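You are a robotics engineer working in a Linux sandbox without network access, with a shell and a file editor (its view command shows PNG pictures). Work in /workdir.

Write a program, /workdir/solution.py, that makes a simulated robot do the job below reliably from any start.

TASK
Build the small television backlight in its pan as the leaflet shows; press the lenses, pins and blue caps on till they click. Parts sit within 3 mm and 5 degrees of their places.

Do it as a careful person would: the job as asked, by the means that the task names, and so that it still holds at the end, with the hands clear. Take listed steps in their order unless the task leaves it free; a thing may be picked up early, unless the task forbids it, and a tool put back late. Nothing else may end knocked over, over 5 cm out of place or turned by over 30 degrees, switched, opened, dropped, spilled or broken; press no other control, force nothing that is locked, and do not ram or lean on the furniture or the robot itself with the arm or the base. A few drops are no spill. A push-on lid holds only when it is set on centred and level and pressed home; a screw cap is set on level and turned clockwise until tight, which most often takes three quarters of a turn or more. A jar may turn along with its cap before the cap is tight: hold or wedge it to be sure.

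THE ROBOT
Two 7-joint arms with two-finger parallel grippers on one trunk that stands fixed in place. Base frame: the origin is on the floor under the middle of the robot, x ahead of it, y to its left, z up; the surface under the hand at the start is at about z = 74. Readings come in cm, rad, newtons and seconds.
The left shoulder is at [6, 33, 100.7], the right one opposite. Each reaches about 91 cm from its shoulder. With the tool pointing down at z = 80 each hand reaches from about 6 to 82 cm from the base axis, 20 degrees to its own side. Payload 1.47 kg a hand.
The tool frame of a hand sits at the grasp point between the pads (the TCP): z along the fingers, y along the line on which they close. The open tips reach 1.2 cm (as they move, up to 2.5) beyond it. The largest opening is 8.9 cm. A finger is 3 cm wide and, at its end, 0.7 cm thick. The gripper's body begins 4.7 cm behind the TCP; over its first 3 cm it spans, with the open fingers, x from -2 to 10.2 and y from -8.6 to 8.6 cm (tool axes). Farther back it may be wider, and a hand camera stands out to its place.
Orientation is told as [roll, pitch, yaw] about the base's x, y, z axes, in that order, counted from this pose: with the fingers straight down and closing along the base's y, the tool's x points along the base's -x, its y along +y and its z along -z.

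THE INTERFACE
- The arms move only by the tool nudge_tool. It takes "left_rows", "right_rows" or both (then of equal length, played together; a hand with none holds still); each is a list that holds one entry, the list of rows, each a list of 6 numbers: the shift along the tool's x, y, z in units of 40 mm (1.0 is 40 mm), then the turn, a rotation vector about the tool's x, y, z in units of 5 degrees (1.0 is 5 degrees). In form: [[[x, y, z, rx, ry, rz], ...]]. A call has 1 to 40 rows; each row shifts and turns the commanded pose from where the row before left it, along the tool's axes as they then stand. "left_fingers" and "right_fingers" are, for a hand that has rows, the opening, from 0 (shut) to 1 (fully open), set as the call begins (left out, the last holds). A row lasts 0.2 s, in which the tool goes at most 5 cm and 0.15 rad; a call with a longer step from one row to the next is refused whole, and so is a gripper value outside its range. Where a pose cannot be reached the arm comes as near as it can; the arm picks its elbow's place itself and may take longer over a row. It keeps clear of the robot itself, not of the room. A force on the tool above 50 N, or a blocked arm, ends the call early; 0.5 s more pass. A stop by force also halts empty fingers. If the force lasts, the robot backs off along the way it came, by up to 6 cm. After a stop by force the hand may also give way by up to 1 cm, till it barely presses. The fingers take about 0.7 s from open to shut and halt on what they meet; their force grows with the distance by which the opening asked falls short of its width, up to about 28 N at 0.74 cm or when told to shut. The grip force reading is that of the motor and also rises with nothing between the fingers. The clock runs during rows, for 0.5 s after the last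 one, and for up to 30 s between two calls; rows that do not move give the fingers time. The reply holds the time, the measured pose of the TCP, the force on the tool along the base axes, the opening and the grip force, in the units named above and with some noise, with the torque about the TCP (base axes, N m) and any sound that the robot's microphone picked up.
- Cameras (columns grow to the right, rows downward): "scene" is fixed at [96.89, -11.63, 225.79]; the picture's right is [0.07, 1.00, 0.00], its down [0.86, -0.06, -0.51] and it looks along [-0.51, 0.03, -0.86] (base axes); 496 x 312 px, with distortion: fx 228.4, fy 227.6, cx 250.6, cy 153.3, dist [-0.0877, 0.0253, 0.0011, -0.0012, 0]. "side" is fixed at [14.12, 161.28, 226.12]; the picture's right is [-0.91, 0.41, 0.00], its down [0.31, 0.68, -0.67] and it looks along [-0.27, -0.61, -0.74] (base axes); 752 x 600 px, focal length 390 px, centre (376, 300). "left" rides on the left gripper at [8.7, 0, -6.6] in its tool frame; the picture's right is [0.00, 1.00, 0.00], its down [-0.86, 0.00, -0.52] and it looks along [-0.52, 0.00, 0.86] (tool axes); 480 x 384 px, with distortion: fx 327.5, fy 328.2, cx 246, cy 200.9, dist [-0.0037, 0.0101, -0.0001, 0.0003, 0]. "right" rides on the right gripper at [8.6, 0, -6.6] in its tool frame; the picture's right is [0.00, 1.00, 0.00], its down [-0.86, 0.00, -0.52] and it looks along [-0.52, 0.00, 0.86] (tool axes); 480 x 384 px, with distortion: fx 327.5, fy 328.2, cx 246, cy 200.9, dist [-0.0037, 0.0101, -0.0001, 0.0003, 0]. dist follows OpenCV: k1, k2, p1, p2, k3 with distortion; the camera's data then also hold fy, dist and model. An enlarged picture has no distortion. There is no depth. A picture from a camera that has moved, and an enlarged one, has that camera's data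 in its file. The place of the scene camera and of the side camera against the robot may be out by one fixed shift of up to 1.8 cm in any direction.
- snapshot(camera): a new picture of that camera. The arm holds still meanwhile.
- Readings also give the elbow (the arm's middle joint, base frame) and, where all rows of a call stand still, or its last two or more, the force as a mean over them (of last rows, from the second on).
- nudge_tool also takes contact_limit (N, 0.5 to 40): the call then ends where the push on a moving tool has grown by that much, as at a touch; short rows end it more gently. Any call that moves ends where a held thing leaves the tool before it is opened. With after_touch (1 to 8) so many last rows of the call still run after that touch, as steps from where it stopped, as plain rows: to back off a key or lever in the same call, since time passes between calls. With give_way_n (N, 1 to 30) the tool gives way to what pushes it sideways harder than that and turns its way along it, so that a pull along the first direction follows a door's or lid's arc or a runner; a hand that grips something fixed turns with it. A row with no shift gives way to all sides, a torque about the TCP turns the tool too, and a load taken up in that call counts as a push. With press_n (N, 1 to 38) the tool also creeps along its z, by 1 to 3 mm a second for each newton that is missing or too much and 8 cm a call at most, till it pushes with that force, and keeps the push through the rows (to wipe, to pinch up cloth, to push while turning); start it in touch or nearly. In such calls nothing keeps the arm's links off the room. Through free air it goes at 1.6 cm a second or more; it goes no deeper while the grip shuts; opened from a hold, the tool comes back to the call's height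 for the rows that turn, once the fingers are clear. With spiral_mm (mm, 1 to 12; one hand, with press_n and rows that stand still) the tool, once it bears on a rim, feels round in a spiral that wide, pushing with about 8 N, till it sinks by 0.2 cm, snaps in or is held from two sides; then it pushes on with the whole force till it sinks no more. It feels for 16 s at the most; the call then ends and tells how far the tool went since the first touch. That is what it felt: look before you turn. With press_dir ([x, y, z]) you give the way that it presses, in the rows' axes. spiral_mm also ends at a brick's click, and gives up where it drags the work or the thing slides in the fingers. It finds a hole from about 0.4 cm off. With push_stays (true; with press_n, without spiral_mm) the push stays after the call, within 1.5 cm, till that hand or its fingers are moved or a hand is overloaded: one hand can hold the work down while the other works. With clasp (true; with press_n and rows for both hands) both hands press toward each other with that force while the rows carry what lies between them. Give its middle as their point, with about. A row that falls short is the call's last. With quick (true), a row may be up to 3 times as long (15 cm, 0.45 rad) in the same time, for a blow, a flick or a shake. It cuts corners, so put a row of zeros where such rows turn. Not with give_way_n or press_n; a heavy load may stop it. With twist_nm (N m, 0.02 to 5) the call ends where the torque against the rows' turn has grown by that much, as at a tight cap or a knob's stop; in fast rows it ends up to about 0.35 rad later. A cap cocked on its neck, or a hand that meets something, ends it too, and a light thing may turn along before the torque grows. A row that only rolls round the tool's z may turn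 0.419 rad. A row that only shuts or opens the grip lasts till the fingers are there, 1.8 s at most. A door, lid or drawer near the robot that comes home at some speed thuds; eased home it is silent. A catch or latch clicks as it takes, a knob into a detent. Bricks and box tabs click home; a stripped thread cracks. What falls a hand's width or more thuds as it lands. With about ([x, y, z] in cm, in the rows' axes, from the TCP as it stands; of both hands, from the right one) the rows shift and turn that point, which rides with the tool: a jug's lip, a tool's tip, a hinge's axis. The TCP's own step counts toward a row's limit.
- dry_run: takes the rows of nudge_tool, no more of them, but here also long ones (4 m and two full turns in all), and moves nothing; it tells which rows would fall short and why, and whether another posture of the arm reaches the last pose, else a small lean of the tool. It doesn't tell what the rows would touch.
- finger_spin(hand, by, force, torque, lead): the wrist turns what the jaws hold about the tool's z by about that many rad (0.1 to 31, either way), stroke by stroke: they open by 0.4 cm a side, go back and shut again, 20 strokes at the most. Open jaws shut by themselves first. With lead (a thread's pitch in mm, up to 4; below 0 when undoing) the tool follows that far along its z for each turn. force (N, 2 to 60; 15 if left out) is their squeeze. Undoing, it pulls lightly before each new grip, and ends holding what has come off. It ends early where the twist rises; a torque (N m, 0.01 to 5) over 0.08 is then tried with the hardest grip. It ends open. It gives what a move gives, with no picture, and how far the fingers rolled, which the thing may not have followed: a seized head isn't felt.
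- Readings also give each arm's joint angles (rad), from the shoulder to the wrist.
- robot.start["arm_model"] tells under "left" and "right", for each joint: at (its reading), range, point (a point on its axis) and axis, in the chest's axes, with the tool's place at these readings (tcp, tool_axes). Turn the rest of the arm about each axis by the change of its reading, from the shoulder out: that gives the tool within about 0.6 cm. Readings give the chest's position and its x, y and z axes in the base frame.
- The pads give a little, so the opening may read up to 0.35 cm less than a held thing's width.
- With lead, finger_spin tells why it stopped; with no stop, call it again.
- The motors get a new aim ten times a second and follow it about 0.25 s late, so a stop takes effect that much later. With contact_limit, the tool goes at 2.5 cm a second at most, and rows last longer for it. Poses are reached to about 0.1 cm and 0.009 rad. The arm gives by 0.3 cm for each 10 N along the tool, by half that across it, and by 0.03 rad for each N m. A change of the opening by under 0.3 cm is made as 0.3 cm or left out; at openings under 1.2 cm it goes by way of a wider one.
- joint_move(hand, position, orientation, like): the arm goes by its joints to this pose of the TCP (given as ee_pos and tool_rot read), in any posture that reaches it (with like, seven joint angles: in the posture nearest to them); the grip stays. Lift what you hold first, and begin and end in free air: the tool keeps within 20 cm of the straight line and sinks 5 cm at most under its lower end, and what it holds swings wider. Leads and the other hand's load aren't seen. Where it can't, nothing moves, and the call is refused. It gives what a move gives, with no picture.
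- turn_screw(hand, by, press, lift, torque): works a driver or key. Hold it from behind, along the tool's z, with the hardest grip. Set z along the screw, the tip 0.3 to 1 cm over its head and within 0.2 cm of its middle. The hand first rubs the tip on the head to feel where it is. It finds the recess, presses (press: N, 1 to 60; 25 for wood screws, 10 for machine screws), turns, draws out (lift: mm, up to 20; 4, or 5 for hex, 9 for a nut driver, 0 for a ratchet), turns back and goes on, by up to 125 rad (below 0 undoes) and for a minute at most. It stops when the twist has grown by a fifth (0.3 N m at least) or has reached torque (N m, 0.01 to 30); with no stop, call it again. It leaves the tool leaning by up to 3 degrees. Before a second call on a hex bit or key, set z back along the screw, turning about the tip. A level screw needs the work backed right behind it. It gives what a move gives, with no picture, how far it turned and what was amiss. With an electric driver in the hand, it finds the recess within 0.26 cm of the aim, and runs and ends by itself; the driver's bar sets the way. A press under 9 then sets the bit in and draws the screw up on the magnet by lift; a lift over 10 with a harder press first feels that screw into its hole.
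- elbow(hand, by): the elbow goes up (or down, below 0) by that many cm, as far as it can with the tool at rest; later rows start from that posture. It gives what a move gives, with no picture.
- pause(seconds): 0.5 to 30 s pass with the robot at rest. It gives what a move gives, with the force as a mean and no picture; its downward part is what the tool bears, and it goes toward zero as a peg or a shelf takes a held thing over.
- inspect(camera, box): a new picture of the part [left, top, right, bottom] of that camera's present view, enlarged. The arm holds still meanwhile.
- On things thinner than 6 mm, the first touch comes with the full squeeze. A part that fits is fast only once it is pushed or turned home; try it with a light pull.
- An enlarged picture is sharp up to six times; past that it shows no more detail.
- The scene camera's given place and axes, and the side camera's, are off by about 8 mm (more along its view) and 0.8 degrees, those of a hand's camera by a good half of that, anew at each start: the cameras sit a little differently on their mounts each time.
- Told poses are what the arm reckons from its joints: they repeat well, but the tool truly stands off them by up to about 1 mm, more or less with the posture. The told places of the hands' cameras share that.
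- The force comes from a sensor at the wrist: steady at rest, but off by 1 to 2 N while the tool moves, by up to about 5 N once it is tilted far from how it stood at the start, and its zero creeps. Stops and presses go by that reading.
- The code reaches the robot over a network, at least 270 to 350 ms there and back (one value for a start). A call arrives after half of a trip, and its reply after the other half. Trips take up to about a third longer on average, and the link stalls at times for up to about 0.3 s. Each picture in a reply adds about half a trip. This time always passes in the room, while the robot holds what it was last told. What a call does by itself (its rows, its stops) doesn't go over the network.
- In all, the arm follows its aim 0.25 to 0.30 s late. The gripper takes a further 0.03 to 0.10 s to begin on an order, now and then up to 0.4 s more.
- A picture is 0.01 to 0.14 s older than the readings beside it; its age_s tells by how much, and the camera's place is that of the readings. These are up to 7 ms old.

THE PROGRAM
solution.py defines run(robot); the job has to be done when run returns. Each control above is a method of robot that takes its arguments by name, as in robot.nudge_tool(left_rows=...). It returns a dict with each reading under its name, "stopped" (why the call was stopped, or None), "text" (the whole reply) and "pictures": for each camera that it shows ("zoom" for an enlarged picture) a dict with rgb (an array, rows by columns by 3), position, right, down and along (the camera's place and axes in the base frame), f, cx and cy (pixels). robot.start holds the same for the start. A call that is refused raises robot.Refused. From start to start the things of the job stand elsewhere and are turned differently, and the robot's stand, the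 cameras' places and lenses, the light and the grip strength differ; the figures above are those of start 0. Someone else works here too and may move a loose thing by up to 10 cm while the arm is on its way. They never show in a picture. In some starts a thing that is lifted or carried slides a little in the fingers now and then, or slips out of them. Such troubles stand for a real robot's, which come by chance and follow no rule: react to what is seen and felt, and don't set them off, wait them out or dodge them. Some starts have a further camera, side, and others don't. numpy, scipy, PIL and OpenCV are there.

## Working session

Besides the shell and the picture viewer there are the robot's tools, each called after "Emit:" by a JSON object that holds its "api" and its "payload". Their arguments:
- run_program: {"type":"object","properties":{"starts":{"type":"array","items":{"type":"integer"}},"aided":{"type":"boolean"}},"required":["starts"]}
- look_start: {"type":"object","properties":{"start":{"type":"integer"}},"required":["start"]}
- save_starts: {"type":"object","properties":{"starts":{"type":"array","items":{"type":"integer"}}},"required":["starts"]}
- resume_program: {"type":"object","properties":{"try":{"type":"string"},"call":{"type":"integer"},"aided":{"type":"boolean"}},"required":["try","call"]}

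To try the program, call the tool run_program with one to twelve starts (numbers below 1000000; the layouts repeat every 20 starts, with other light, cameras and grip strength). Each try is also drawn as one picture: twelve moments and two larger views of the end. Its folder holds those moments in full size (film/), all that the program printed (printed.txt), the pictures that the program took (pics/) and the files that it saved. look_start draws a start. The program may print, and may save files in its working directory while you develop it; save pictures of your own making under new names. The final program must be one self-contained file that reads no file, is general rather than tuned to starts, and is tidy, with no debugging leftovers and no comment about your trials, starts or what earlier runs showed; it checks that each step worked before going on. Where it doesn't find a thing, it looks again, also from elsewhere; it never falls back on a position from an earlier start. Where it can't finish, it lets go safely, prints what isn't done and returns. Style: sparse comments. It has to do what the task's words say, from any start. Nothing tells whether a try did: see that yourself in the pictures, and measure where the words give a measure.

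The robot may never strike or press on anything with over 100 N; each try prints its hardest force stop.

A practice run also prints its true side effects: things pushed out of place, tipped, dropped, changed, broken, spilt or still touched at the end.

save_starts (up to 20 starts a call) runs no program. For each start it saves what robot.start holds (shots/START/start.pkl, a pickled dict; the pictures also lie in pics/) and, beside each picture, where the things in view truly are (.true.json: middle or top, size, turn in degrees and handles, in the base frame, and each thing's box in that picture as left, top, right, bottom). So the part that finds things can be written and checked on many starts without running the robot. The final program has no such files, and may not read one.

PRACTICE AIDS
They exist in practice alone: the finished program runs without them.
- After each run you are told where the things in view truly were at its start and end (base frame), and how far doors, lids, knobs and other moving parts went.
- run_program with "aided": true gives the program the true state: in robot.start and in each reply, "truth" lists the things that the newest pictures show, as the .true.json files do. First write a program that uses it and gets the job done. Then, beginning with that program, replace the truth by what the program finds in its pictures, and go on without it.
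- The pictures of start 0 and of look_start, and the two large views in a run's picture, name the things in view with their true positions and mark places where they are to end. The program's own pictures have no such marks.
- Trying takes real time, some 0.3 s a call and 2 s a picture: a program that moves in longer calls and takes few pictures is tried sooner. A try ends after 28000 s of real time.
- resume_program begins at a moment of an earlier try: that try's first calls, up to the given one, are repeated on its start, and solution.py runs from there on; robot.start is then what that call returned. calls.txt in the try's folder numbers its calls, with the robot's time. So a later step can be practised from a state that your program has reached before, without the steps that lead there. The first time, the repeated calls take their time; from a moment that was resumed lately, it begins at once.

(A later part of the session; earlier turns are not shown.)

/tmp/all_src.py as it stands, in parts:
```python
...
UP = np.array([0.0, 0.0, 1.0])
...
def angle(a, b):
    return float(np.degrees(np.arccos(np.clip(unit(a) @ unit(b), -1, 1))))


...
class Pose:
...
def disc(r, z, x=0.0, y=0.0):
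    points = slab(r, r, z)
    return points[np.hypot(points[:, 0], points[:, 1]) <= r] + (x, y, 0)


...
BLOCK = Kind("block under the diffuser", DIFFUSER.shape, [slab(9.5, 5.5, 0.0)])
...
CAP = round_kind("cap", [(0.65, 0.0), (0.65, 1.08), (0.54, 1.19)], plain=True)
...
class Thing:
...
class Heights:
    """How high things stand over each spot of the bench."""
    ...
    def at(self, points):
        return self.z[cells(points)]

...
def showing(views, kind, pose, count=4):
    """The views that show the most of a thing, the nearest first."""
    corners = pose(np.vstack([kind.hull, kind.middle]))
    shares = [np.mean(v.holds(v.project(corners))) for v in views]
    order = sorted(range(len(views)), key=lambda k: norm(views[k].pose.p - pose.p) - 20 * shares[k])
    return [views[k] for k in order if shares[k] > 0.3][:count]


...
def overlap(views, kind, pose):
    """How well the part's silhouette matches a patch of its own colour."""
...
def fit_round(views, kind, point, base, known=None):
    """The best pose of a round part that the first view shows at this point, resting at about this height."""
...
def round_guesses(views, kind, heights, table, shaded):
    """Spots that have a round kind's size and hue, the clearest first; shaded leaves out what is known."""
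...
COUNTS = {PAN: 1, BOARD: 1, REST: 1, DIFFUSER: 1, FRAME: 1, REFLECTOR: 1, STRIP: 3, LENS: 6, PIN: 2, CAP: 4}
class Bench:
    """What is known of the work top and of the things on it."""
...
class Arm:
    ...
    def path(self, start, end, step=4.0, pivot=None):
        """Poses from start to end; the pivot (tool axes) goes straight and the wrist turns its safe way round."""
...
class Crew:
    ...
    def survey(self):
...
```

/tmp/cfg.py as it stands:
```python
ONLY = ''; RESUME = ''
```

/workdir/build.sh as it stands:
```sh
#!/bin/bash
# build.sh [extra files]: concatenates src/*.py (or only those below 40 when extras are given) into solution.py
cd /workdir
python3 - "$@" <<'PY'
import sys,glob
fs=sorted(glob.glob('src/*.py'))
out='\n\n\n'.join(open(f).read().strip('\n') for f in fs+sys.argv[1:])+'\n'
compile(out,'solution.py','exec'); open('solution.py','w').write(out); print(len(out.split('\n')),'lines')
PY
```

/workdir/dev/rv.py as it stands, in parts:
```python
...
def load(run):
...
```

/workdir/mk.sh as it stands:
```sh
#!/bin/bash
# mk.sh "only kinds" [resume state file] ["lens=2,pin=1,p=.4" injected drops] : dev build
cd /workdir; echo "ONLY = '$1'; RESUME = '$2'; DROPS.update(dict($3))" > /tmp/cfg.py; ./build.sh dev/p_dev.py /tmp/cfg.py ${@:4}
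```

```bash
cd /workdir && cat src/44_job.py
```

```text
HOVER = 3.5
STEPS = (STRIP, LENS, REFLECTOR, PIN, DIFFUSER, FRAME, CAP)
TIME_LIMIT = 3000.0


class Job(Crew):
    def free_seats(self, kind):
        taken = [t.seat.p for t in self.bench.all(kind) if t.seat is not None]
        return [seat for seat in SEATS[kind][0] if all(norm(flat(seat.p - p)) > 1 for p in taken)]

    def plan(self, thing, seats, present=None, heights=None):
        return plan_pick(self.arms, heights or self.bench.heights(thing), thing, self.bench.pan.pose, seats, present)

    def install(self, kind):
        """Fits all the parts of a kind; returns whether they are in."""
        bench = self.bench
        for _ in range(8 + 5 * COUNTS[kind]):
            if not self.free_seats(kind) or max(arm.reply["time"] for arm in self.arms) > TIME_LIMIT:
                break
            if not bench.loose(kind) and not self.search(kind):
                break
            thing = min(bench.loose(kind), key=lambda t: t.tries - 0.5 * t.pose.p[2] + 0.002 * norm(t.pose.p - bench.pan.pose.p))
            if thing.cramped:
                self.attempt(self.make_room, thing)
            self.attempt(self.fit_part, thing)
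            self.checkpoint()  # DEV
        return not self.free_seats(kind)

    def attempt(self, step, thing):
        """Does a step with the thing; after a setback the hands are emptied and a lost part is looked for."""
        try:
            if thing in self.bench.things:
                step(thing)
        except Setback as setback:
            print(f"{thing.kind.name}: {setback}")
            thing.tries += 1
            thing.cramped = isinstance(setback, Cramped)
            if isinstance(setback, Lost):
                self.bench.forget(setback.thing)
                self.search(setback.thing.kind, setback.thing.middle)
            elif self.busy and self.busy.load:
                self.attempt(self.put_back, self.busy.load)

    def fit_part(self, thing):
        """Takes the thing and fits it, or sets it down where it can be taken better."""
        kind, bench = thing.kind, self.bench
        arm = self.pick(thing, self.free_seats(kind))
        self.feel(arm)
        for _ in range(4 * (arm.grasp.use != "turn")):
            choice = plan_seat(arm, bench.heights(thing), bench.pan.pose, kind, arm.hold, arm.width, self.free_seats(kind))
            if not choice:
                break
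            if self.push_home(arm, self.sight(arm, *choice[1:])):
                return self.leave(arm, choice[1] @ lying(0, 0, 0, choice[2]))
            arm.rise(2.0, 0.5)
            self.feel(arm)
            if kind is FRAME:
                self.find_pan(arm)
        self.set_down(arm)

    def move_aside(self, thing, spared=()):
        arm = self.pick(thing, [])
        self.feel(arm)
        self.set_down(arm, spared)

    def make_room(self, thing):
        """Drags the thing out of its corner, or else moves away a loose part that is in the way."""
        bench, seats = self.bench, self.free_seats(thing.kind)
        thing.cramped = False
        if self.plan(thing, seats):
            return
        drag = (thing.kind is STRIP or thing.kind.round) and plan_drag(self.arms, bench, thing, seats)
        if not drag or drag[0] > 40:
            for other in self.neighbours(thing):
                if self.plan(thing, seats, heights=bench.heights(thing, other)) and self.plan(other, []):
                    return self.move_aside(other, [thing])
        if drag:
            self.drag(thing, *drag[1:])

    def neighbours(self, thing):
        """The loose parts near the thing on which it doesn't rest, the nearest first."""
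        bench, under = self.bench, thing.pose(thing.kind.underside)
        apart = lambda other: np.linalg.norm(other.pose(other.kind.underside) - thing.middle, axis=1).min()
        near = [t for kind in (STRIP, LENS, PIN, CAP, FRAME, REFLECTOR) for t in bench.loose(kind) if t is not thing and apart(t) < 8]
        rises = {t: Heights(bench.level, [t]).at(under) for t in near}
        bears = lambda t: np.mean((rises[t] > bench.table) & (np.abs(rises[t] - under[:, 2]) < 0.3)) > 0.02
        return sorted([t for t in near if not bears(t)], key=apart)

    def drag(self, thing, steps, arm, tool, width):
        print("   drag", thing.kind.name, arm.side, tool.p, attitude(tool.R), steps[-1](thing.middle), round(steps[-1].yaw))  # DEV
        self.travel(arm, tool.shifted(HOVER * UP), width)
        arm.lower(HOVER - 0.8, 0.5, 4.0) or arm.lower(1.4, 0.09, 2.0)
        arm.press(4.0, 4)
        arm.press(4.0, 1, [step @ arm.goal for step in steps])
        arm.rise(HOVER, 0.7)
        thing.pose = steps[int(0.93 * len(steps))] @ thing.pose

    def clear_rim(self):
        """Moves the caps that the diffuser and the frame would put out of reach."""
        bench = self.bench
        while bench.missing(CAP) > 0 and self.search(CAP):
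            pass
        for _ in range(3):
            for cap in bench.loose(CAP):
                later = Heights(bench.ground, [t for t in bench.things if t is not cap and t.kind not in (DIFFUSER, FRAME)] + self.covers())
                beyond = np.abs(bench.pan.pose.inv()(cap.middle)[:2]) - (11.3, 7.3)
                if beyond.max() < 2.5 or not self.plan(cap, [], heights=later):
                    self.attempt(self.move_aside, cap)

    def covers(self):
        return [Thing(kind, self.bench.pan.pose @ SEATS[kind][0][0]) for kind in (DIFFUSER, FRAME)]

    def examine(self, arm, thing, hover, width):
        """Looks at the thing on the way to the hover pose and from it."""
        kind, poses = thing.kind, [hover]
        on_stand = kind is LENS and thing.pose.p[2] > self.bench.table + 1.3 and not thing.tries and not thing.missed
        if not thing.views and (kind.round or kind is STRIP) and not on_stand:
            aside = unit(flat(hover.R[:, 1])) * np.sign(hover.R[:, 1] @ (arm.shoulder - hover.p))
            poses.insert(0, hover.shifted(5.5 * aside + 2 * UP))
        heights = self.bench.heights()
        for pose in poses:
            self.travel(arm, pose.shifted(max(0.0, 0.8 - arm.clearance(heights, pose, width, width)) * UP), width)
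            thing.views = thing.views[-2:] + [arm.picture(thing.pose(kind.hull), 1.3)]
        found = remeasure(thing, self.bench.heights(thing))
        if found is None:
            raise Lost(thing, "it isn't where it was seen")
        thing.pose, thing.measured = found, True

    def approach(self, thing, seats):
        """Looks closely at the thing till it is clear how to take it; returns the arm and the grasp."""
        plan, thing.views = self.plan(thing, seats), []
        for _ in range(4):
            if plan:
                arm, tool, width = plan[1], thing.pose @ plan[2].pose, plan[2].wide
            else:
                arm, width = self.nearest(thing.middle), 4.0
                tool = by_corner(thing.middle + 2 * UP, aim(arm.bearing(thing.middle), 42), 42, width)
            self.examine(arm, thing, tool.shifted(HOVER * UP), width)
            plan = self.plan(thing, seats, (arm, tool))
            if not plan:
                raise Cramped("there is no room for the fingers")
            step = tool.inv() @ thing.pose @ plan[2].pose
            if plan[1] is arm and norm(step.p) < 3.2 and norm(rotvec_of(step.R)) < 0.45:
                break
        print("   pick", thing.kind.name, plan[1].side, plan[2].use, round(plan[0], 1), (thing.pose @ plan[2].pose).p.round(1), attitude((thing.pose @ plan[2].pose).R).round())  # DEV
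        return plan[1:]

    def pick(self, thing, seats):
        """Takes the thing; returns the arm that has it."""
        arm, grasp = self.approach(thing, seats)
        tool, tips = thing.pose @ grasp.pose, vec(0, 0, 2.5)
        thing.missed.append(tool)
        self.travel(arm, tool.shifted(HOVER * UP), grasp.wide)
        short = lambda: arm.at(tips)[2] - tool(tips)[2]
        touched = arm.lower(HOVER - 0.7, 0.5, 4.0)
        if not touched:
            arm.settle(tool.shifted(0.7 * UP), tips[None], 0.12)
            touched = arm.lower(short() + 0.15 * grasp.thin, 0.09, 2.0)
            if grasp.thin and touched:
                arm.play([arm.goal.shifted(0.25 * arm.down)])
            elif grasp.thin:
                arm.rise(0.15)
        if short() < grasp.give + 0.25:
            if touched:
                arm.grip(grasp.width - 0.1)
            arm.grip(0)
        print("      short %.2f %s width %.2f" % (short(), touched, arm.width), arm.force)  # DEV
        if abs(arm.width - grasp.width) > 0.45 + 0.5 * (grasp.use == "shift") * (arm.width > grasp.width) or arm.asked:
            arm.grip(max(grasp.wide, arm.width + 0.4))
            arm.rise(HOVER)
            raise Setback("the fingers didn't close on it")
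        arm.take(thing, grasp)
        arm.rise(2.0, 0.5)
        return arm

    def feel(self, arm, points=()):
        """Looks at how the load sits in the fingers; returns the view, which also shows the points."""
        arm.check_load()
        kind = arm.load.kind
        view = arm.picture(np.vstack([(arm.at @ arm.hold)(kind.hull), *points]), 0.9)
        arm.hold = measure_hold(view, kind, arm.hold)
        return view

    def sight(self, arm, seat, yaw):
        """Looks at the held part beside its seat; returns the pose in which it is to end."""
        kind, bench = arm.load.kind, self.bench
        for second in (False, True):
            target = bench.pan.pose @ seat @ lying(0, 0, 0, yaw)
            tool = target @ arm.hold.inv()
            back = unit(flat(tool.R[:, 1]) if kind in (STRIP, FRAME) else -flat(tool.R[:, 0]))
            back *= np.sign(back @ (arm.shoulder - tool.p)) if kind in (STRIP, FRAME) else 1
            self.travel(arm, tool.shifted((SEATS[kind][1] + 2.2) * UP + 2.0 * back))
            close = self.feel(arm, [target(kind.hull)])
            view = arm.picture() if kind.round or kind is STRIP else close
            for v in (view, close):
                shroud(v, kind, arm.at @ arm.hold)
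            pan = measure_pan([view], bench, 0.0 if kind is FRAME else 1.0)
            print("      pan %.2f" % pan.score, pan.p - bench.pan.pose.p, round(pan.yaw - bench.pan.pose.yaw, 2), round(angle(pan.axis, UP), 2))  # DEV
            near = norm(pan.p - bench.pan.pose.p) < 0.4
            if pan.score > (0.4 if second else 0.6 if near else 0.7):
                bench.move_pan(pan)
                break
            if not second:
                self.find_pan(arm)
        target = measure_seat(close, bench, kind, bench.pan.pose @ seat) @ lying(0, 0, 0, yaw)
        bench.move_pan(lying(*bench.pan.pose.p[:2], bench.table, bench.pan.pose.yaw))
        now = arm.goal.R @ arm.hold.R
        return Pose(target.p, upright(now[:, 2]).T @ now if kind.round else rot_z(target.yaw))

    def find_pan(self, arm):
        bench = self.bench
        built = Kind(PAN.name, landmarks(bench), [PAN.hull], RIM)
        views = []
        for distance, aside in ((28, 0), (34, 7)):
            self.cross(arm, arm.facing(bench.pan.pose.p + aside * EY, 0, 28, distance, -8))
            views.append(arm.picture())
            if arm.load:
                shroud(views[-1], arm.load.kind, arm.at @ arm.hold)
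        for pose in find_large(views, built, bench.table):
            print("      pan found %.2f" % pose.score, pose.p - bench.pan.pose.p, pose.yaw)  # DEV
            bench.move_pan(lying(*pose.p[:2], bench.table, bench.pan.pose.yaw + wrap(pose.yaw - bench.pan.pose.yaw, 180)))

    def push_home(self, arm, target):
        """Lowers the held part onto its seat; returns whether it got there."""
        kind = arm.load.kind
        entry, drop = SEATS[kind][1:3]
        above = target.shifted((entry + 0.3) * UP) @ arm.hold.inv()
        arm.move(above.shifted(1.0 * UP), above, step=1.0)
        arm.settle(above, arm.hold(kind.hull), 0.06 if kind.round else 0.09)
        arm.check_load()
        print("      aim", attitude(above.R).round(), arm.at(arm.hold.p) - above(arm.hold.p), np.degrees(rotvec_of(arm.at.R @ above.R.T)))  # DEV
        height = lambda: arm.at(arm.hold.p)[2] - target.p[2]
        arm.clicked = False
        if kind.round:
            arm.lower(height() + 0.2, 0.1, 3.0)
            print("      down", round(height(), 2))  # DEV
            for options in ({}, {"spiral_mm": 3.5}):
                if not arm.clicked:
                    arm.press(30, 5, **options)
                    print("      press", arm.force, arm.clicked, arm.at(arm.hold.p) - target.p)  # DEV
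                    arm.press(1.5, 4)
            return arm.clicked
        if kind is not REFLECTOR:
            arm.lower(0.85, 0.04, 5.0, 0.1)
            print("      sway", round(height(), 2), arm.force)  # DEV
        arm.lower(height() + 0.2, 0.12, 4.0)
        print("      down", round(height(), 2), arm.force)  # DEV
        return height() < drop + 0.2

    def leave(self, arm, seat):
        """Lets the part go and checks that it sits in its seat."""
        thing, kind, bench = arm.load, arm.load.kind, self.bench
        arm.release(SEATS[kind][3])
        arm.rise(HOVER)
        thing.pose = bench.pan.pose @ seat
        if not kind.round:
            if kind is not STRIP:
                self.cross(arm, arm.facing(thing.pose.p, 0, 28, 26, -3))
            view = arm.picture(thing.pose(kind.hull), 3.5)
            found = fit([view], kind.shape, thing.pose, (0.3, 0.3, 0.1, 1, 1, 1.5), (0.8, 0.4, 0.2, 0.1))
            shroud(view, kind, found)
            pan = measure_pan([view], bench)
            pan = pan if pan.score > 0.6 and kind in (STRIP, REFLECTOR) else bench.pan.pose
            misses = (pan.inv() @ found)(kind.hull[::2]) - seat(kind.hull[::2])
            print("      seated %.2f pan %.2f" % (found.score, getattr(pan, "score", 0)), misses.round(2).tolist())  # DEV
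            if found.score < 0.4:
                raise Lost(thing, "it isn't in its place")
            if np.abs(misses[:, :2]).max() > 0.45:
                thing.pose = found
                raise Setback("it doesn't sit right")
            if kind in (DIFFUSER, FRAME):
                bench.move_pan(lying(*found.p[:2], bench.table, found.yaw - seat.yaw))
        thing.seat = seat

    def set_down(self, arm, spared=()):
        bench = self.bench
        tool = plan_rest(arm, self.nearest(bench.pan.pose.p), bench, [*spared, *self.covers()])
        print("   set down", tool.p, attitude(tool.R), angle((tool @ arm.hold).axis, UP))  # DEV
        self.travel(arm, tool.shifted(2.0 * UP))
        arm.load.missed = []
        self.let_go(arm, 2.0)

    def put_back(self, thing):
        arm = self.busy
        back = self.cross(arm, arm.origin.shifted(2.0 * UP), margin=3.0)
        self.let_go(arm, 2.0 if back else arm.at.p[2] - self.bench.table)

    def let_go(self, arm, depth):
        """Lowers the load till it rests, and leaves it there."""
        arm.lower(depth - 0.5, 0.4, 4.0) or arm.lower(1.0, 0.06, 1.5)
        arm.load.pose = arm.at @ arm.hold
        arm.release(1.0)
        arm.rise(HOVER, 0.7)

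    def build(self):
        """Does the steps in their order; returns the kinds that are not all in."""
        self.survey()
        for k, kind in enumerate(STEPS):
            if kind is DIFFUSER:
                self.clear_rim()
            if not self.bench.all(PAN) or not self.install(kind):
                return STEPS[k:]
        return ()


def run(robot):
    job = Job(robot)
    undone = job.build()
    job.park()
    print("Not done: " + ", ".join(kind.name for kind in undone) if undone else "The backlight is built.")
```

```bash
cd /workdir && cat dev/t_bench.py; cat dev/stats.py; cat dev/rv.py; cat dev/mm.py; grep -n -i -E "cap" alltruth.txt | head -0
```

```text
from shapefit import *
import time,sys
g=globals()
for s in map(int,sys.argv[1:]):
    V,T=survey(s,g); V=[v for v in V if v.tag=='survey']; t0=time.time()
    B=Bench(74.04); tm=[]
    for k in COUNTS:
        t0=time.time()
        if k is LENS: B.chart(V)
        B.find(V,k); tm.append(round(time.time()-t0,1))
    B.chart(V)
    print(s,tm,'missing',{k.name:B.missing(k) for k in COUNTS if B.missing(k)},[round(float(t.pose.score),2) for t in B.all(STRIP)],[round(float(t.pose.p[2]),2) for t in B.all(LENS)[:2]],flush=True)
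    pickle.dump(([(t.kind.name,t.pose.p,t.pose.R) for t in B.things],B.ground,B.bare,B.covered),open(f'/tmp/bench{s}.pkl','wb'))
import sys,glob,re,collections
for d in sorted(sum([glob.glob(f'/workdir/runs/{a}*') for a in sys.argv[1:]],[])):
    t=open(d+'/printed.txt').read(); out=collections.OrderedDict(); k=None
    for l in t.splitlines():
        m=re.match(r'\s+pick (\S+) (\S+) (\S+)',l)
        if m: k=m.group(1); out.setdefault(k,[]).append(m.group(3)[0] if m.group(3)!='fit' else '')
        elif k:
            for key,c in (('      aim','a'),('   set down','D'),('slipped','S'),("didn't close",'X'),("sit right",'R'),("isn't in its place",'P'),('pan found','F')):
                if key in l: out[k][-1]+=c
            if l.startswith('      press'): out[k][-1]+='' if 'True' in l else 'n'
    ts=re.findall(r'checkpoint \d+ t (\d+)',t)
    print(d.split('/')[-1],' '.join(f"{k[:3]}[{' '.join(v)}]" for k,v in out.items()),'lost',t.count("isn't where"),'room',t.count('no room'),'drag',t.count('   drag'),'t',ts[-1:] ,t[t.rfind('END'):].strip()[:60])
# helpers to replay a run's pictures: V=load('015'); V[k] is the View of picture k
import sys,glob,pickle,json,gzip; sys.path.insert(0,'/workdir/dev')
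from shapefit import *
def load(run):
    d=glob.glob(f'/workdir/runs/{run}*')[0]
    fs=[f for f in sorted(glob.glob(d+'/pics/*.png'),key=lambda f:int(f.split('/')[-1].split('_')[0])) if '/000_' not in f]
    class L(dict):
        def __missing__(s,k):
            _,side,pose,tool,f,c,dist,width=[c for c in cams if c[0]==k][0][:8]
            last=[c for c in cams if c[1]==side][-1]; P=Pose(*tool)@Pose(*last[3]).inv()@Pose(*last[2]); pose=(P.p,P.R); R=pose[1]
            v=View(dict(rgb=cv2.imread(fs[k-1-skip])[...,::-1],f=f[0],fy=f[1],cx=c[0]+.5,cy=c[1]+.5,dist=dist,position=pose[0],right=R[:,0],down=R[:,1],along=R[:,2]))
            v.tool=Pose(*tool); v.width=width; v.side=side
            for low,high in hand_boxes(width)[:8]: v.cover(v.tool(box_points(low-.02,high+.02,9.0)))
            s[k]=v; return v
    cams=pickle.load(open(d+'/cams.pkl','rb')); skip=cams[-1][0]-len(fs)
    o=L(); o.dir=d; o.n=cams[-1][0]; return o
def sheet(run,ks,cols=3,scale=1.0,out='/workdir/out/m.png'):
    V=load(run); ims=[]
    for k in ks:
        im=cv2.resize(V[k].rgb,None,fx=scale,fy=scale,interpolation=cv2.INTER_AREA if scale<1 else cv2.INTER_CUBIC); cv2.putText(im,str(k),(4,16),0,.55,(255,0,0),2); ims.append(im)
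    save(out,ims,cols)
if __name__=='__main__':
    a=sys.argv; ks=[]
    for t in a[4:]: ks+=list(range(int(t.split('-')[0]),int(t.split('-')[-1])+1))
    sheet(a[1],ks,int(a[2]),float(a[3]))
import sys,cv2,numpy as np
ims=[]
for s in sys.argv[1:]:
    im=cv2.imread(f'/workdir/out/mos{20+int(s)}.png')[:, 40:900]; cv2.putText(im,'L'+s,(4,22),0,.8,(0,0,255),2); ims.append(cv2.resize(im,None,fx=.9,fy=.9,interpolation=cv2.INTER_AREA))
while len(ims)%2: ims.append(ims[0]*0)
cv2.imwrite('/workdir/out/m.png',np.vstack([np.hstack(ims[i:i+2]) for i in range(0,len(ims),2)]))
```

```bash
cd /workdir && cat > /tmp/t_cap.py <<'E'
import sys; sys.path.insert(0,'/workdir/dev')
from shapefit import *
g=globals()
for s in (27,33):
    V,T=survey(s,g); V=[v for v in V if v.tag=='survey']
    th,ground,bare,cov=pickle.load(open(f'/tmp/bench{s}.pkl','rb'))
    print(s,[(n,p.round(1)) for n,p,R in th if n=='cap'])
    print([(t['name'],t.get('middle')) for t in T if 'cap' in t['name']] if isinstance(T,list) else {k:v for k,v in T.items() if 'cap' in k})
E
cd dev && python3 /tmp/t_cap.py; cat shapefit.py | head -40
```

```text
27 [('cap', array([ 80.5, -14. ,  74.1])), ('cap', array([62.4, -4.2, 75.1])), ('cap', array([50.5, -7.8, 74.6]))]
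[('blue push cap', None), ('blue push cap', None), ('blue push cap', None)]
33 [('cap', array([86.6, -7.1, 75.1])), ('cap', array([ 63.2, -27.1,  74.1])), ('cap', array([80.3,  3.2, 74.2]))]
[('blue push cap', None), ('blue push cap', None)]
import sys; sys.path.insert(0,'/workdir/dev')
from data import *; from draw import *
globals().update(src())
np.set_printoptions(precision=3,suppress=True,linewidth=190)
def shapefit(groups, make, p0, sp, reaches=(0.3,0.15,0.08,0.08), verbose=True):
    """groups: list of dict(views, pose, pspread, fspread); make(p)->rows (same count for all p). Joint Gauss-Newton."""
    p=np.array(p0,float); sp=np.array(sp,float); n=len(p)
    for g in groups: g.setdefault('x',np.zeros(12))
    for reach in reaches:
        H=np.diag(1/np.maximum(sp,1e-6)**2); b=-H@(p-p0); back=[]
        rows=make(p); dP=[(make(p+1e-4*np.eye(n)[j])[:,:3]-rows[:,:3])/1e-4 for j in range(n)]
        for g in groups:
            sg=np.maximum(np.r_[g['ps'],g['fs']],1e-6)
            rel=lambda v,x:(v.told@g.get('fix',Pose()).stepped(x[6:])).inv()@g['pose'].stepped(x[:6])
            Js=[];rs=[];ws=[]
            for v in g['views']:
                sh=Shape(np.c_[rows]); R=rel(v,g['x'])
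                idx=np.flatnonzero(np.sum((R.inv().p-rows[:,:3])*rows[:,7:],1)>=0)
                q=R(rows[idx,:3]); idx=idx[v.holds(v.pixels(q),2)&(q[:,2]>2)]
                t=Trace(v,R,sh,reach)
                if not t.count: continue
                J=[t.shift(rel(v,g['x']+1e-5*np.eye(12)[j]))/1e-5 for j in range(12)]
                J+=[np.sum((v.pixels(R(rows[idx,:3]+1e-4*d[idx]))-t.uv)*t.normal,1)/1e-4 for d in dP]
                m,w=t.nearest(np.zeros(t.count),max(0.8,0.5*reach*t.scale))
                Js.append(np.array(J).T); rs.append(m); ws.append(w/max(.7,.02*t.scale)**2)
            J=np.vstack(Js); r=np.concatenate(rs); w=np.concatenate(ws)
            A=J.T@(J*w[:,None]); c=J.T@(w*r)
            A[:12,:12]+=np.diag(1/sg**2); c[:12]-=g['x']/sg**2
            Ai=np.linalg.inv(A[:12,:12])
            H+=A[12:,12:]-A[12:,:12]@Ai@A[:12,12:]; b+=c[12:]-A[12:,:12]@Ai@c[:12]
            back.append((Ai,c[:12],A[:12,12:])); g['rms']=np.sqrt(np.sum(w*r*r)/w.sum())
        d=np.linalg.solve(H,b); p+=d
        for g,(Ai,c,B) in zip(groups,back): g['x']=g['x']+Ai@(c-B@d)
        if verbose: print(reach,p,np.mean([g['rms'] for g in groups]).round(3))
    return p,np.sqrt(np.diag(np.linalg.inv(H)))
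def nloop(c,z,side=1,n=(30,18)):
    return np.vstack([line((*c[k],z),(*c[(k+1)%4],z),side,step=norm(np.subtract(c[k],c[(k+1)%4]))/n[k%2]) for k in range(4)])
```

```bash
cd /workdir && grep -n -i "cap" alltruth.txt | sed -n 1,3p | cut -c1-300; cat > /tmp/t_cap.py <<'E'
import sys; sys.path.insert(0,'/workdir/dev')
from shapefit import *
g=globals()
for s in (27,33):
    V,T=survey(s,g); V=[v for v in V if v.tag=='survey']
    print([t for t in T if 'cap' in t['name']])
    B=Bench(74.04)
    th,B.ground,B.bare,B.covered=pickle.load(open(f'/tmp/bench{s}.pkl','rb'))
    K={k.name:k for k in list(COUNTS)+[BLOCK]}
    for n,p,R in th:
        if n!='cap': B.things.append(Thing(K[n],Pose(p,R)))
    H=Heights(B.level,B.things)
    for gu in round_guesses(V,CAP,H,B.table,True)[:8]:
        near=[gu.view]+[v for v in showing(V,CAP,gu,3) if v is not gu.view][:2]
        pose=fit_round(near,CAP,gu.p,gu.p[2]-.6)
        print(gu.p,round(gu.score,2),pose.p,round(pose.score,2),round(angle(pose.axis,UP)),len(near),overlap(near,CAP,pose), np.ptp(H.at(pose(CAP.middle) + disc(0.4, 0.0))))
E
cd dev && python3 /tmp/t_cap.py
```

```text
11:   blue push cap [52.4, -5.8, 74.6] -142.0 0 [74.0, 75.2]
23:   blue push cap [44.1, -6.6, 74.6] 28.0 0 [74.0, 75.2]
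34:   blue push cap [78.4, 10.2, 74.6] -131.0 0 [74.0, 75.2]
[{'name': 'blue push cap', 'centre': [50.1, -8.2, 74.6], 'size': [1.3, 1.3, 1.2], 'yaw': 134.0, 'tilt': 0, 'foot_top_z': [74.0, 75.2]}, {'name': 'blue push cap', 'centre': [62.5, -4.2, 74.6], 'size': [1.3, 1.3, 1.2], 'yaw': 91.0, 'tilt': 90, 'foot_top_z': [73.9, 75.4]}, {'name': 'blue push cap', 'centre': [55.0, -5.8, 75.4], 'size': [1.3, 1.3, 1.2], 'yaw': -63.0, 'tilt': 0, 'foot_top_z': [74.8, 76.0]}]
[49.978 -8.66  74.64 ] 0.6 [50.467 -7.791 74.608] 0.6 88 3 0.76354718717311 0.0
[ 80.221 -13.605  74.64 ] 0.59 [ 80.532 -13.976  74.109] 0.8 4 3 0.8880457229869582 0.0
[62.331 -4.032 74.64 ] 0.55 [62.385 -4.198 75.054] 0.67 175 3 0.7718607816825296 0.0
[ 90.907 -37.834  74.64 ] 0.3 [ 91.07  -37.64   74.908] 0.33 84 2 0.23208861890298374 0.0
[ 91.952 -16.02   74.64 ] 0.3 [ 91.587 -15.745  74.638] 0.41 107 1 0.3015075376884422 0.0
[ 90.918 -38.655  74.64 ] 0.28 [ 91.294 -38.261  74.752] 0.3 81 2 0.15014061872237847 0.0
[ 90.046 -25.825  74.64 ] 0.27 [ 89.593 -26.258  74.532] 0.18 84 3 0.10362694300518134 0.0
[ 92.455 -48.544  74.64 ] 0.27 [ 92.599 -47.597  74.674] 0.43 86 1 0.23671497584541062 0.0
[{'name': 'blue push cap', 'centre': [63.4, -27.3, 74.6], 'size': [1.3, 1.3, 1.2], 'yaw': -155.0, 'tilt': 0, 'foot_top_z': [74.0, 75.2]}, {'name': 'blue push cap', 'centre': [65.9, -1.3, 75.4], 'size': [1.3, 1.3, 1.2], 'yaw': 175.0, 'tilt': 0, 'foot_top_z': [74.8, 76.0]}]
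[86.35  -7.544 74.64 ] 0.66 [86.621 -7.092 75.147] 0.74 179 3 0.7969278597189838 0.0
[79.891  2.927 74.64 ] 0.58 [80.256  3.168 74.174] 0.67 1 2 0.7693396226415095 0.0
[ 62.931 -26.772  74.64 ] 0.55 [ 63.196 -27.146  74.087] 0.71 3 3 0.8295506190522097 0.0
[66.808 -1.833 74.64 ] 0.42 [66.769 -2.126 74.749] 0.44 93 3 0.5032959813213765 1.1422272
[ 80.716 -68.854  74.64 ] 0.32 [ 80.86  -68.753  74.664] 0.44 78 1 0.34408602150537637 0.0
[ 80.986 -66.826  74.64 ] 0.17 [ 80.756 -66.877  74.689] 0.42 85 1 0.27419354838709675 0.0
[66.49  -1.089 74.64 ] 0.14 [66.045 -0.657 74.85 ] 0.53 91 3 0.6256635774668561 1.1362228
```

```bash
cd /workdir && python3 dev/mm.py 7 13
```

```text
(no output)
```

View /workdir/out/m.png

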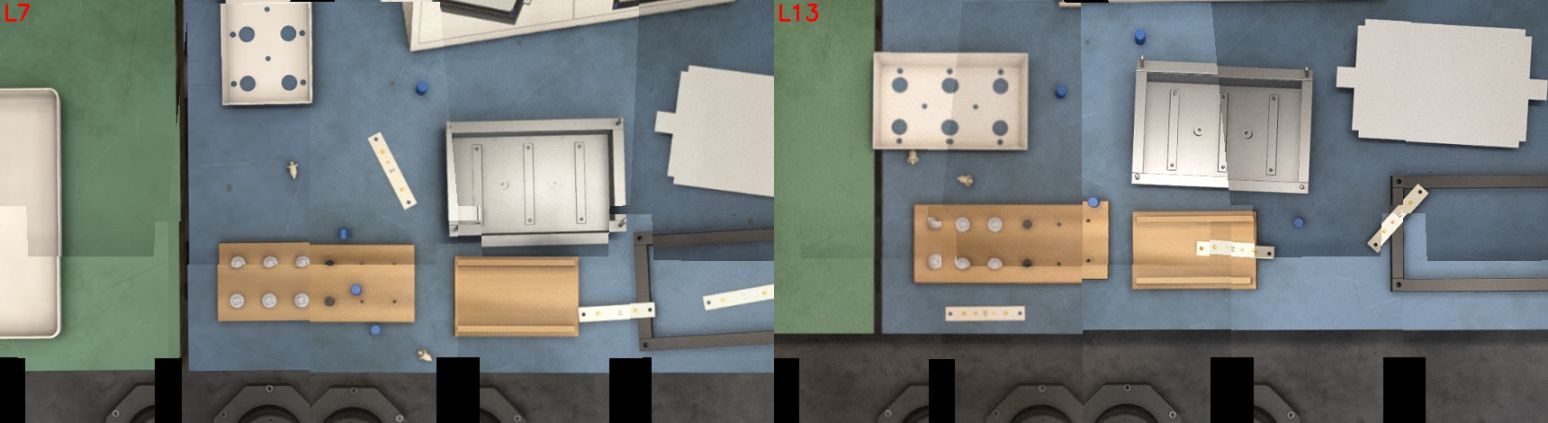

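```bash
cd /workdir && ./mk.sh ""
```

```text
2134 lines
```

Emit:
{"api": "run_program", "payload": {"starts": [68,69,70,71,72,73,74,75,76,77,78,79]}}

```text
start 68: the program ran to its end; ended at 1113 s after 596 calls; force stops 0; side effects: none; picture: runs/022_start68/film.png
truly, at the start (base frame, cm): small backlight pan middle [74.8, -23.0, 76.3], turned -89.0 degrees; short light strip middle [63.1, -17.3, 75.4], turned 171.0 degrees; short light strip middle [67.0, -53.2, 74.7], turned -45.0 degrees; short light strip middle [65.4, -56.6, 74.6], turned 81.0 degrees; small white reflector middle [80.4, 0.7, 74.9], turned -97.0 degrees; small diffuser middle [83.7, -53.1, 76.1], turned -84.0 degrees; black panel frame middle [64.2, -53.4, 74.4], turned -84.0 degrees; round lens middle [58.6, 14.5, 75.8], turned -90.0 degrees; round lens middle [58.6, 10.5, 75.8], turned -90.0 degrees; round lens middle [58.6, 6.5, 75.8], turned -90.0 degrees; round lens middle [63.6, 14.5, 75.8], turned -90.0 degrees; round lens middle [63.6, 10.5, 75.8], turned -90.0 degrees; round lens middle [63.6, 6.5, 75.8], turned -90.0 degrees; support pin middle [75.6, 18.7, 74.5], turned -178.0 degrees; support pin middle [70.5, 12.0, 74.5], turned -78.0 degrees; blue push cap middle [52.5, -9.4, 74.6], turned 132.0 degrees
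truly, at the end (base frame, cm): small backlight pan middle [74.5, -23.0, 76.3], turned -90.0 degrees; short light strip middle [74.5, -22.9, 74.9], turned 90.0 degrees; short light strip middle [74.5, -16.5, 74.9], turned -90.0 degrees; small white reflector middle [74.5, -22.9, 75.7], turned -90.0 degrees; small diffuser middle [54.7, -1.9, 75.3], turned -1.0 degrees; black panel frame middle [64.2, -53.4, 74.4], turned -84.0 degrees; blue push cap middle [52.5, -9.4, 74.6], turned 132.0 degrees; blue push cap middle [70.1, 8.2, 74.6], turned 97.0 degrees; blue push cap middle [57.7, -9.9, 74.6], turned 122.0 degrees; white tray middle [69.6, 47.5, 75.2], turned -90.0 degrees; strip rest middle [59.6, -21.3, 74.8], turned -100.0 degrees; peg board middle [61.1, 4.5, 74.8], turned -90.0 degrees
truly, parts that move: white spares box right front ear turns from 90 (shut) to 0 (open) degrees: -0 at the start, -0 to -0 on the way, -0 at the end
                                                                                                                                                                                                                                                                                                                                                                                                                                                                                                                                                                                                                                                                                                                                                                                                                                                                                                                                                                                                                                                                                                                                                                                                                                                                                                                                                                                                                                                                                               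                                                                                                                                                                                                                                                                                                                                                                                                                                                                                                                                                                                                                                                                                                                                                                                                                                                                                                                                                                                                                                                           END {'diffuser': 1, 'frame': 1, 'cap': 4}

start 69: the program ran to its end; ended at 342 s after 191 calls; force stops 0; side effects: none; picture: runs/022_start69/film.png
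truly, at the start (base frame, cm): small backlight pan middle [69.6, -13.2, 76.3], turned -92.0 degrees; short light strip middle [50.0, 2.5, 74.8], turned -108.0 degrees; short light strip middle [56.7, -40.8, 74.2], turned 111.0 degrees; short light strip middle [55.6, -37.2, 74.2], turned 136.0 degrees; small white reflector middle [75.8, 13.8, 74.9], turned -101.0 degrees; small diffuser middle [74.7, -40.1, 76.1], turned -95.0 degrees; black panel frame middle [56.4, -43.2, 74.5], turned -95.0 degrees; round lens middle [53.6, 24.5, 75.8], turned -90.0 degrees; round lens middle [53.6, 20.5, 75.8], turned -90.0 degrees; round lens middle [53.6, 16.5, 75.8], turned -90.0 degrees; round lens middle [58.6, 24.5, 75.8], turned -90.0 degrees; round lens middle [58.6, 20.5, 75.8], turned -90.0 degrees; round lens middle [58.6, 16.5, 75.8], turned -90.0 degrees; support pin middle [66.7, -0.2, 74.5], turned -88.0 degrees; support pin middle [56.4, 10.4, 75.3], turned -88.0 degrees; blue push cap middle [81.2, -3.8, 74.6], turned 101.0 degrees
truly, at the end (base frame, cm): small backlight pan middle [69.7, -12.4, 76.3], turned -92.0 degrees; short light strip middle [69.9, -6.1, 74.9], turned -92.0 degrees; short light strip middle [59.6, -27.5, 74.2], turned 46.0 degrees; short light strip middle [69.9, -13.9, 74.6], turned 88.0 degrees; small white reflector middle [75.8, 13.8, 74.9], turned -101.0 degrees; small diffuser middle [74.7, -40.1, 76.1], turned -95.0 degrees; black panel frame middle [66.1, -18.5, 77.2], turned -137.0 degrees; blue push cap middle [81.2, -3.8, 74.6], turned 101.0 degrees; blue push cap middle [85.5, -6.2, 74.6], turned 168.0 degrees; strip rest middle [54.3, -11.0, 74.8], turned -90.0 degrees; white tray middle [64.6, 57.5, 75.2], turned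 -90.0 degrees; plate rest middle [74.7, -40.1, 75.0], turned -95.0 degrees; leaflet middle [98.9, -22.7, 87.3], turned -92.0 degrees; peg board middle [56.1, 14.5, 74.8], turned -90.0 degrees
truly, parts that move: white spares box inner wall turns from 90 (shut) to 0 (open) degrees: 0 at the start, 0 to 0 on the way, 0 at the end; white spares box wall top turns from 90 (shut) to 0 (open) degrees: -0 at the start, -0 to -0 on the way, -0 at the end; white spares box right front ear turns from 90 (shut) to 0 (open) degrees: -0 at the start, -0 to -0 on the way, -0 at the end; white spares box front wall turns from 90 (shut) to 0 (open) degrees: -0 at the start, -0 to -0 on the way, -0 at the end; white spares box left front ear turns from 90 (shut) to 0 (open) degrees: -0 at the start, -0 to -0 on the way, -0 at the end
                                                                                                                                                                                                                                                                                                                                                                                                                                                                                                                                                                                                                                                                                                                                                                                                                                                                                                                                                                                                                                                                                                                                                                                                                                                                                                                                                                                                                                                                                                                                                                                                                              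                                                                                                                                                                                                                                                                                                                                                                                                                                                                                                                                                                                                                                                                                                                                                                                                                                                                           END {'strip': 2, 'lens': 6, 'reflector': 1, 'pin': 2, 'diffuser': 1, 'frame': 1, 'cap': 4}

start 70: the program ran to its end; ended at 750 s after 386 calls; force stops 0; side effects: none; picture: runs/022_start70/film.png
truly, at the start (base frame, cm): small backlight pan middle [73.0, -12.3, 76.3], turned -86.0 degrees; short light strip middle [51.9, -33.3, 74.7], turned 122.0 degrees; short light strip middle [49.6, -24.9, 74.8], turned -109.0 degrees; short light strip middle [59.5, -44.0, 75.1], turned 171.0 degrees; small white reflector middle [77.9, 24.5, 74.9], turned -130.0 degrees; small diffuser middle [77.5, -40.9, 76.1], turned -89.0 degrees; black panel frame middle [54.2, -37.2, 74.4], turned -92.0 degrees; round lens middle [54.6, 25.4, 75.8], turned -84.0 degrees; round lens middle [55.0, 21.5, 75.8], turned -84.0 degrees; round lens middle [55.4, 17.5, 75.8], turned -84.0 degrees; round lens middle [59.6, 25.9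, 75.8], turned -84.0 degrees; round lens middle [60.0, 22.0, 75.8], turned -84.0 degrees; round lens middle [60.4, 18.0, 75.8], turned -84.0 degrees; support pin middle [76.7, 5.0, 74.5], turned 87.0 degrees; support pin middle [50.6, 13.3, 74.5], turned -52.0 degrees; blue push cap middle [67.3, 6.4, 74.6], turned -123.0 degrees
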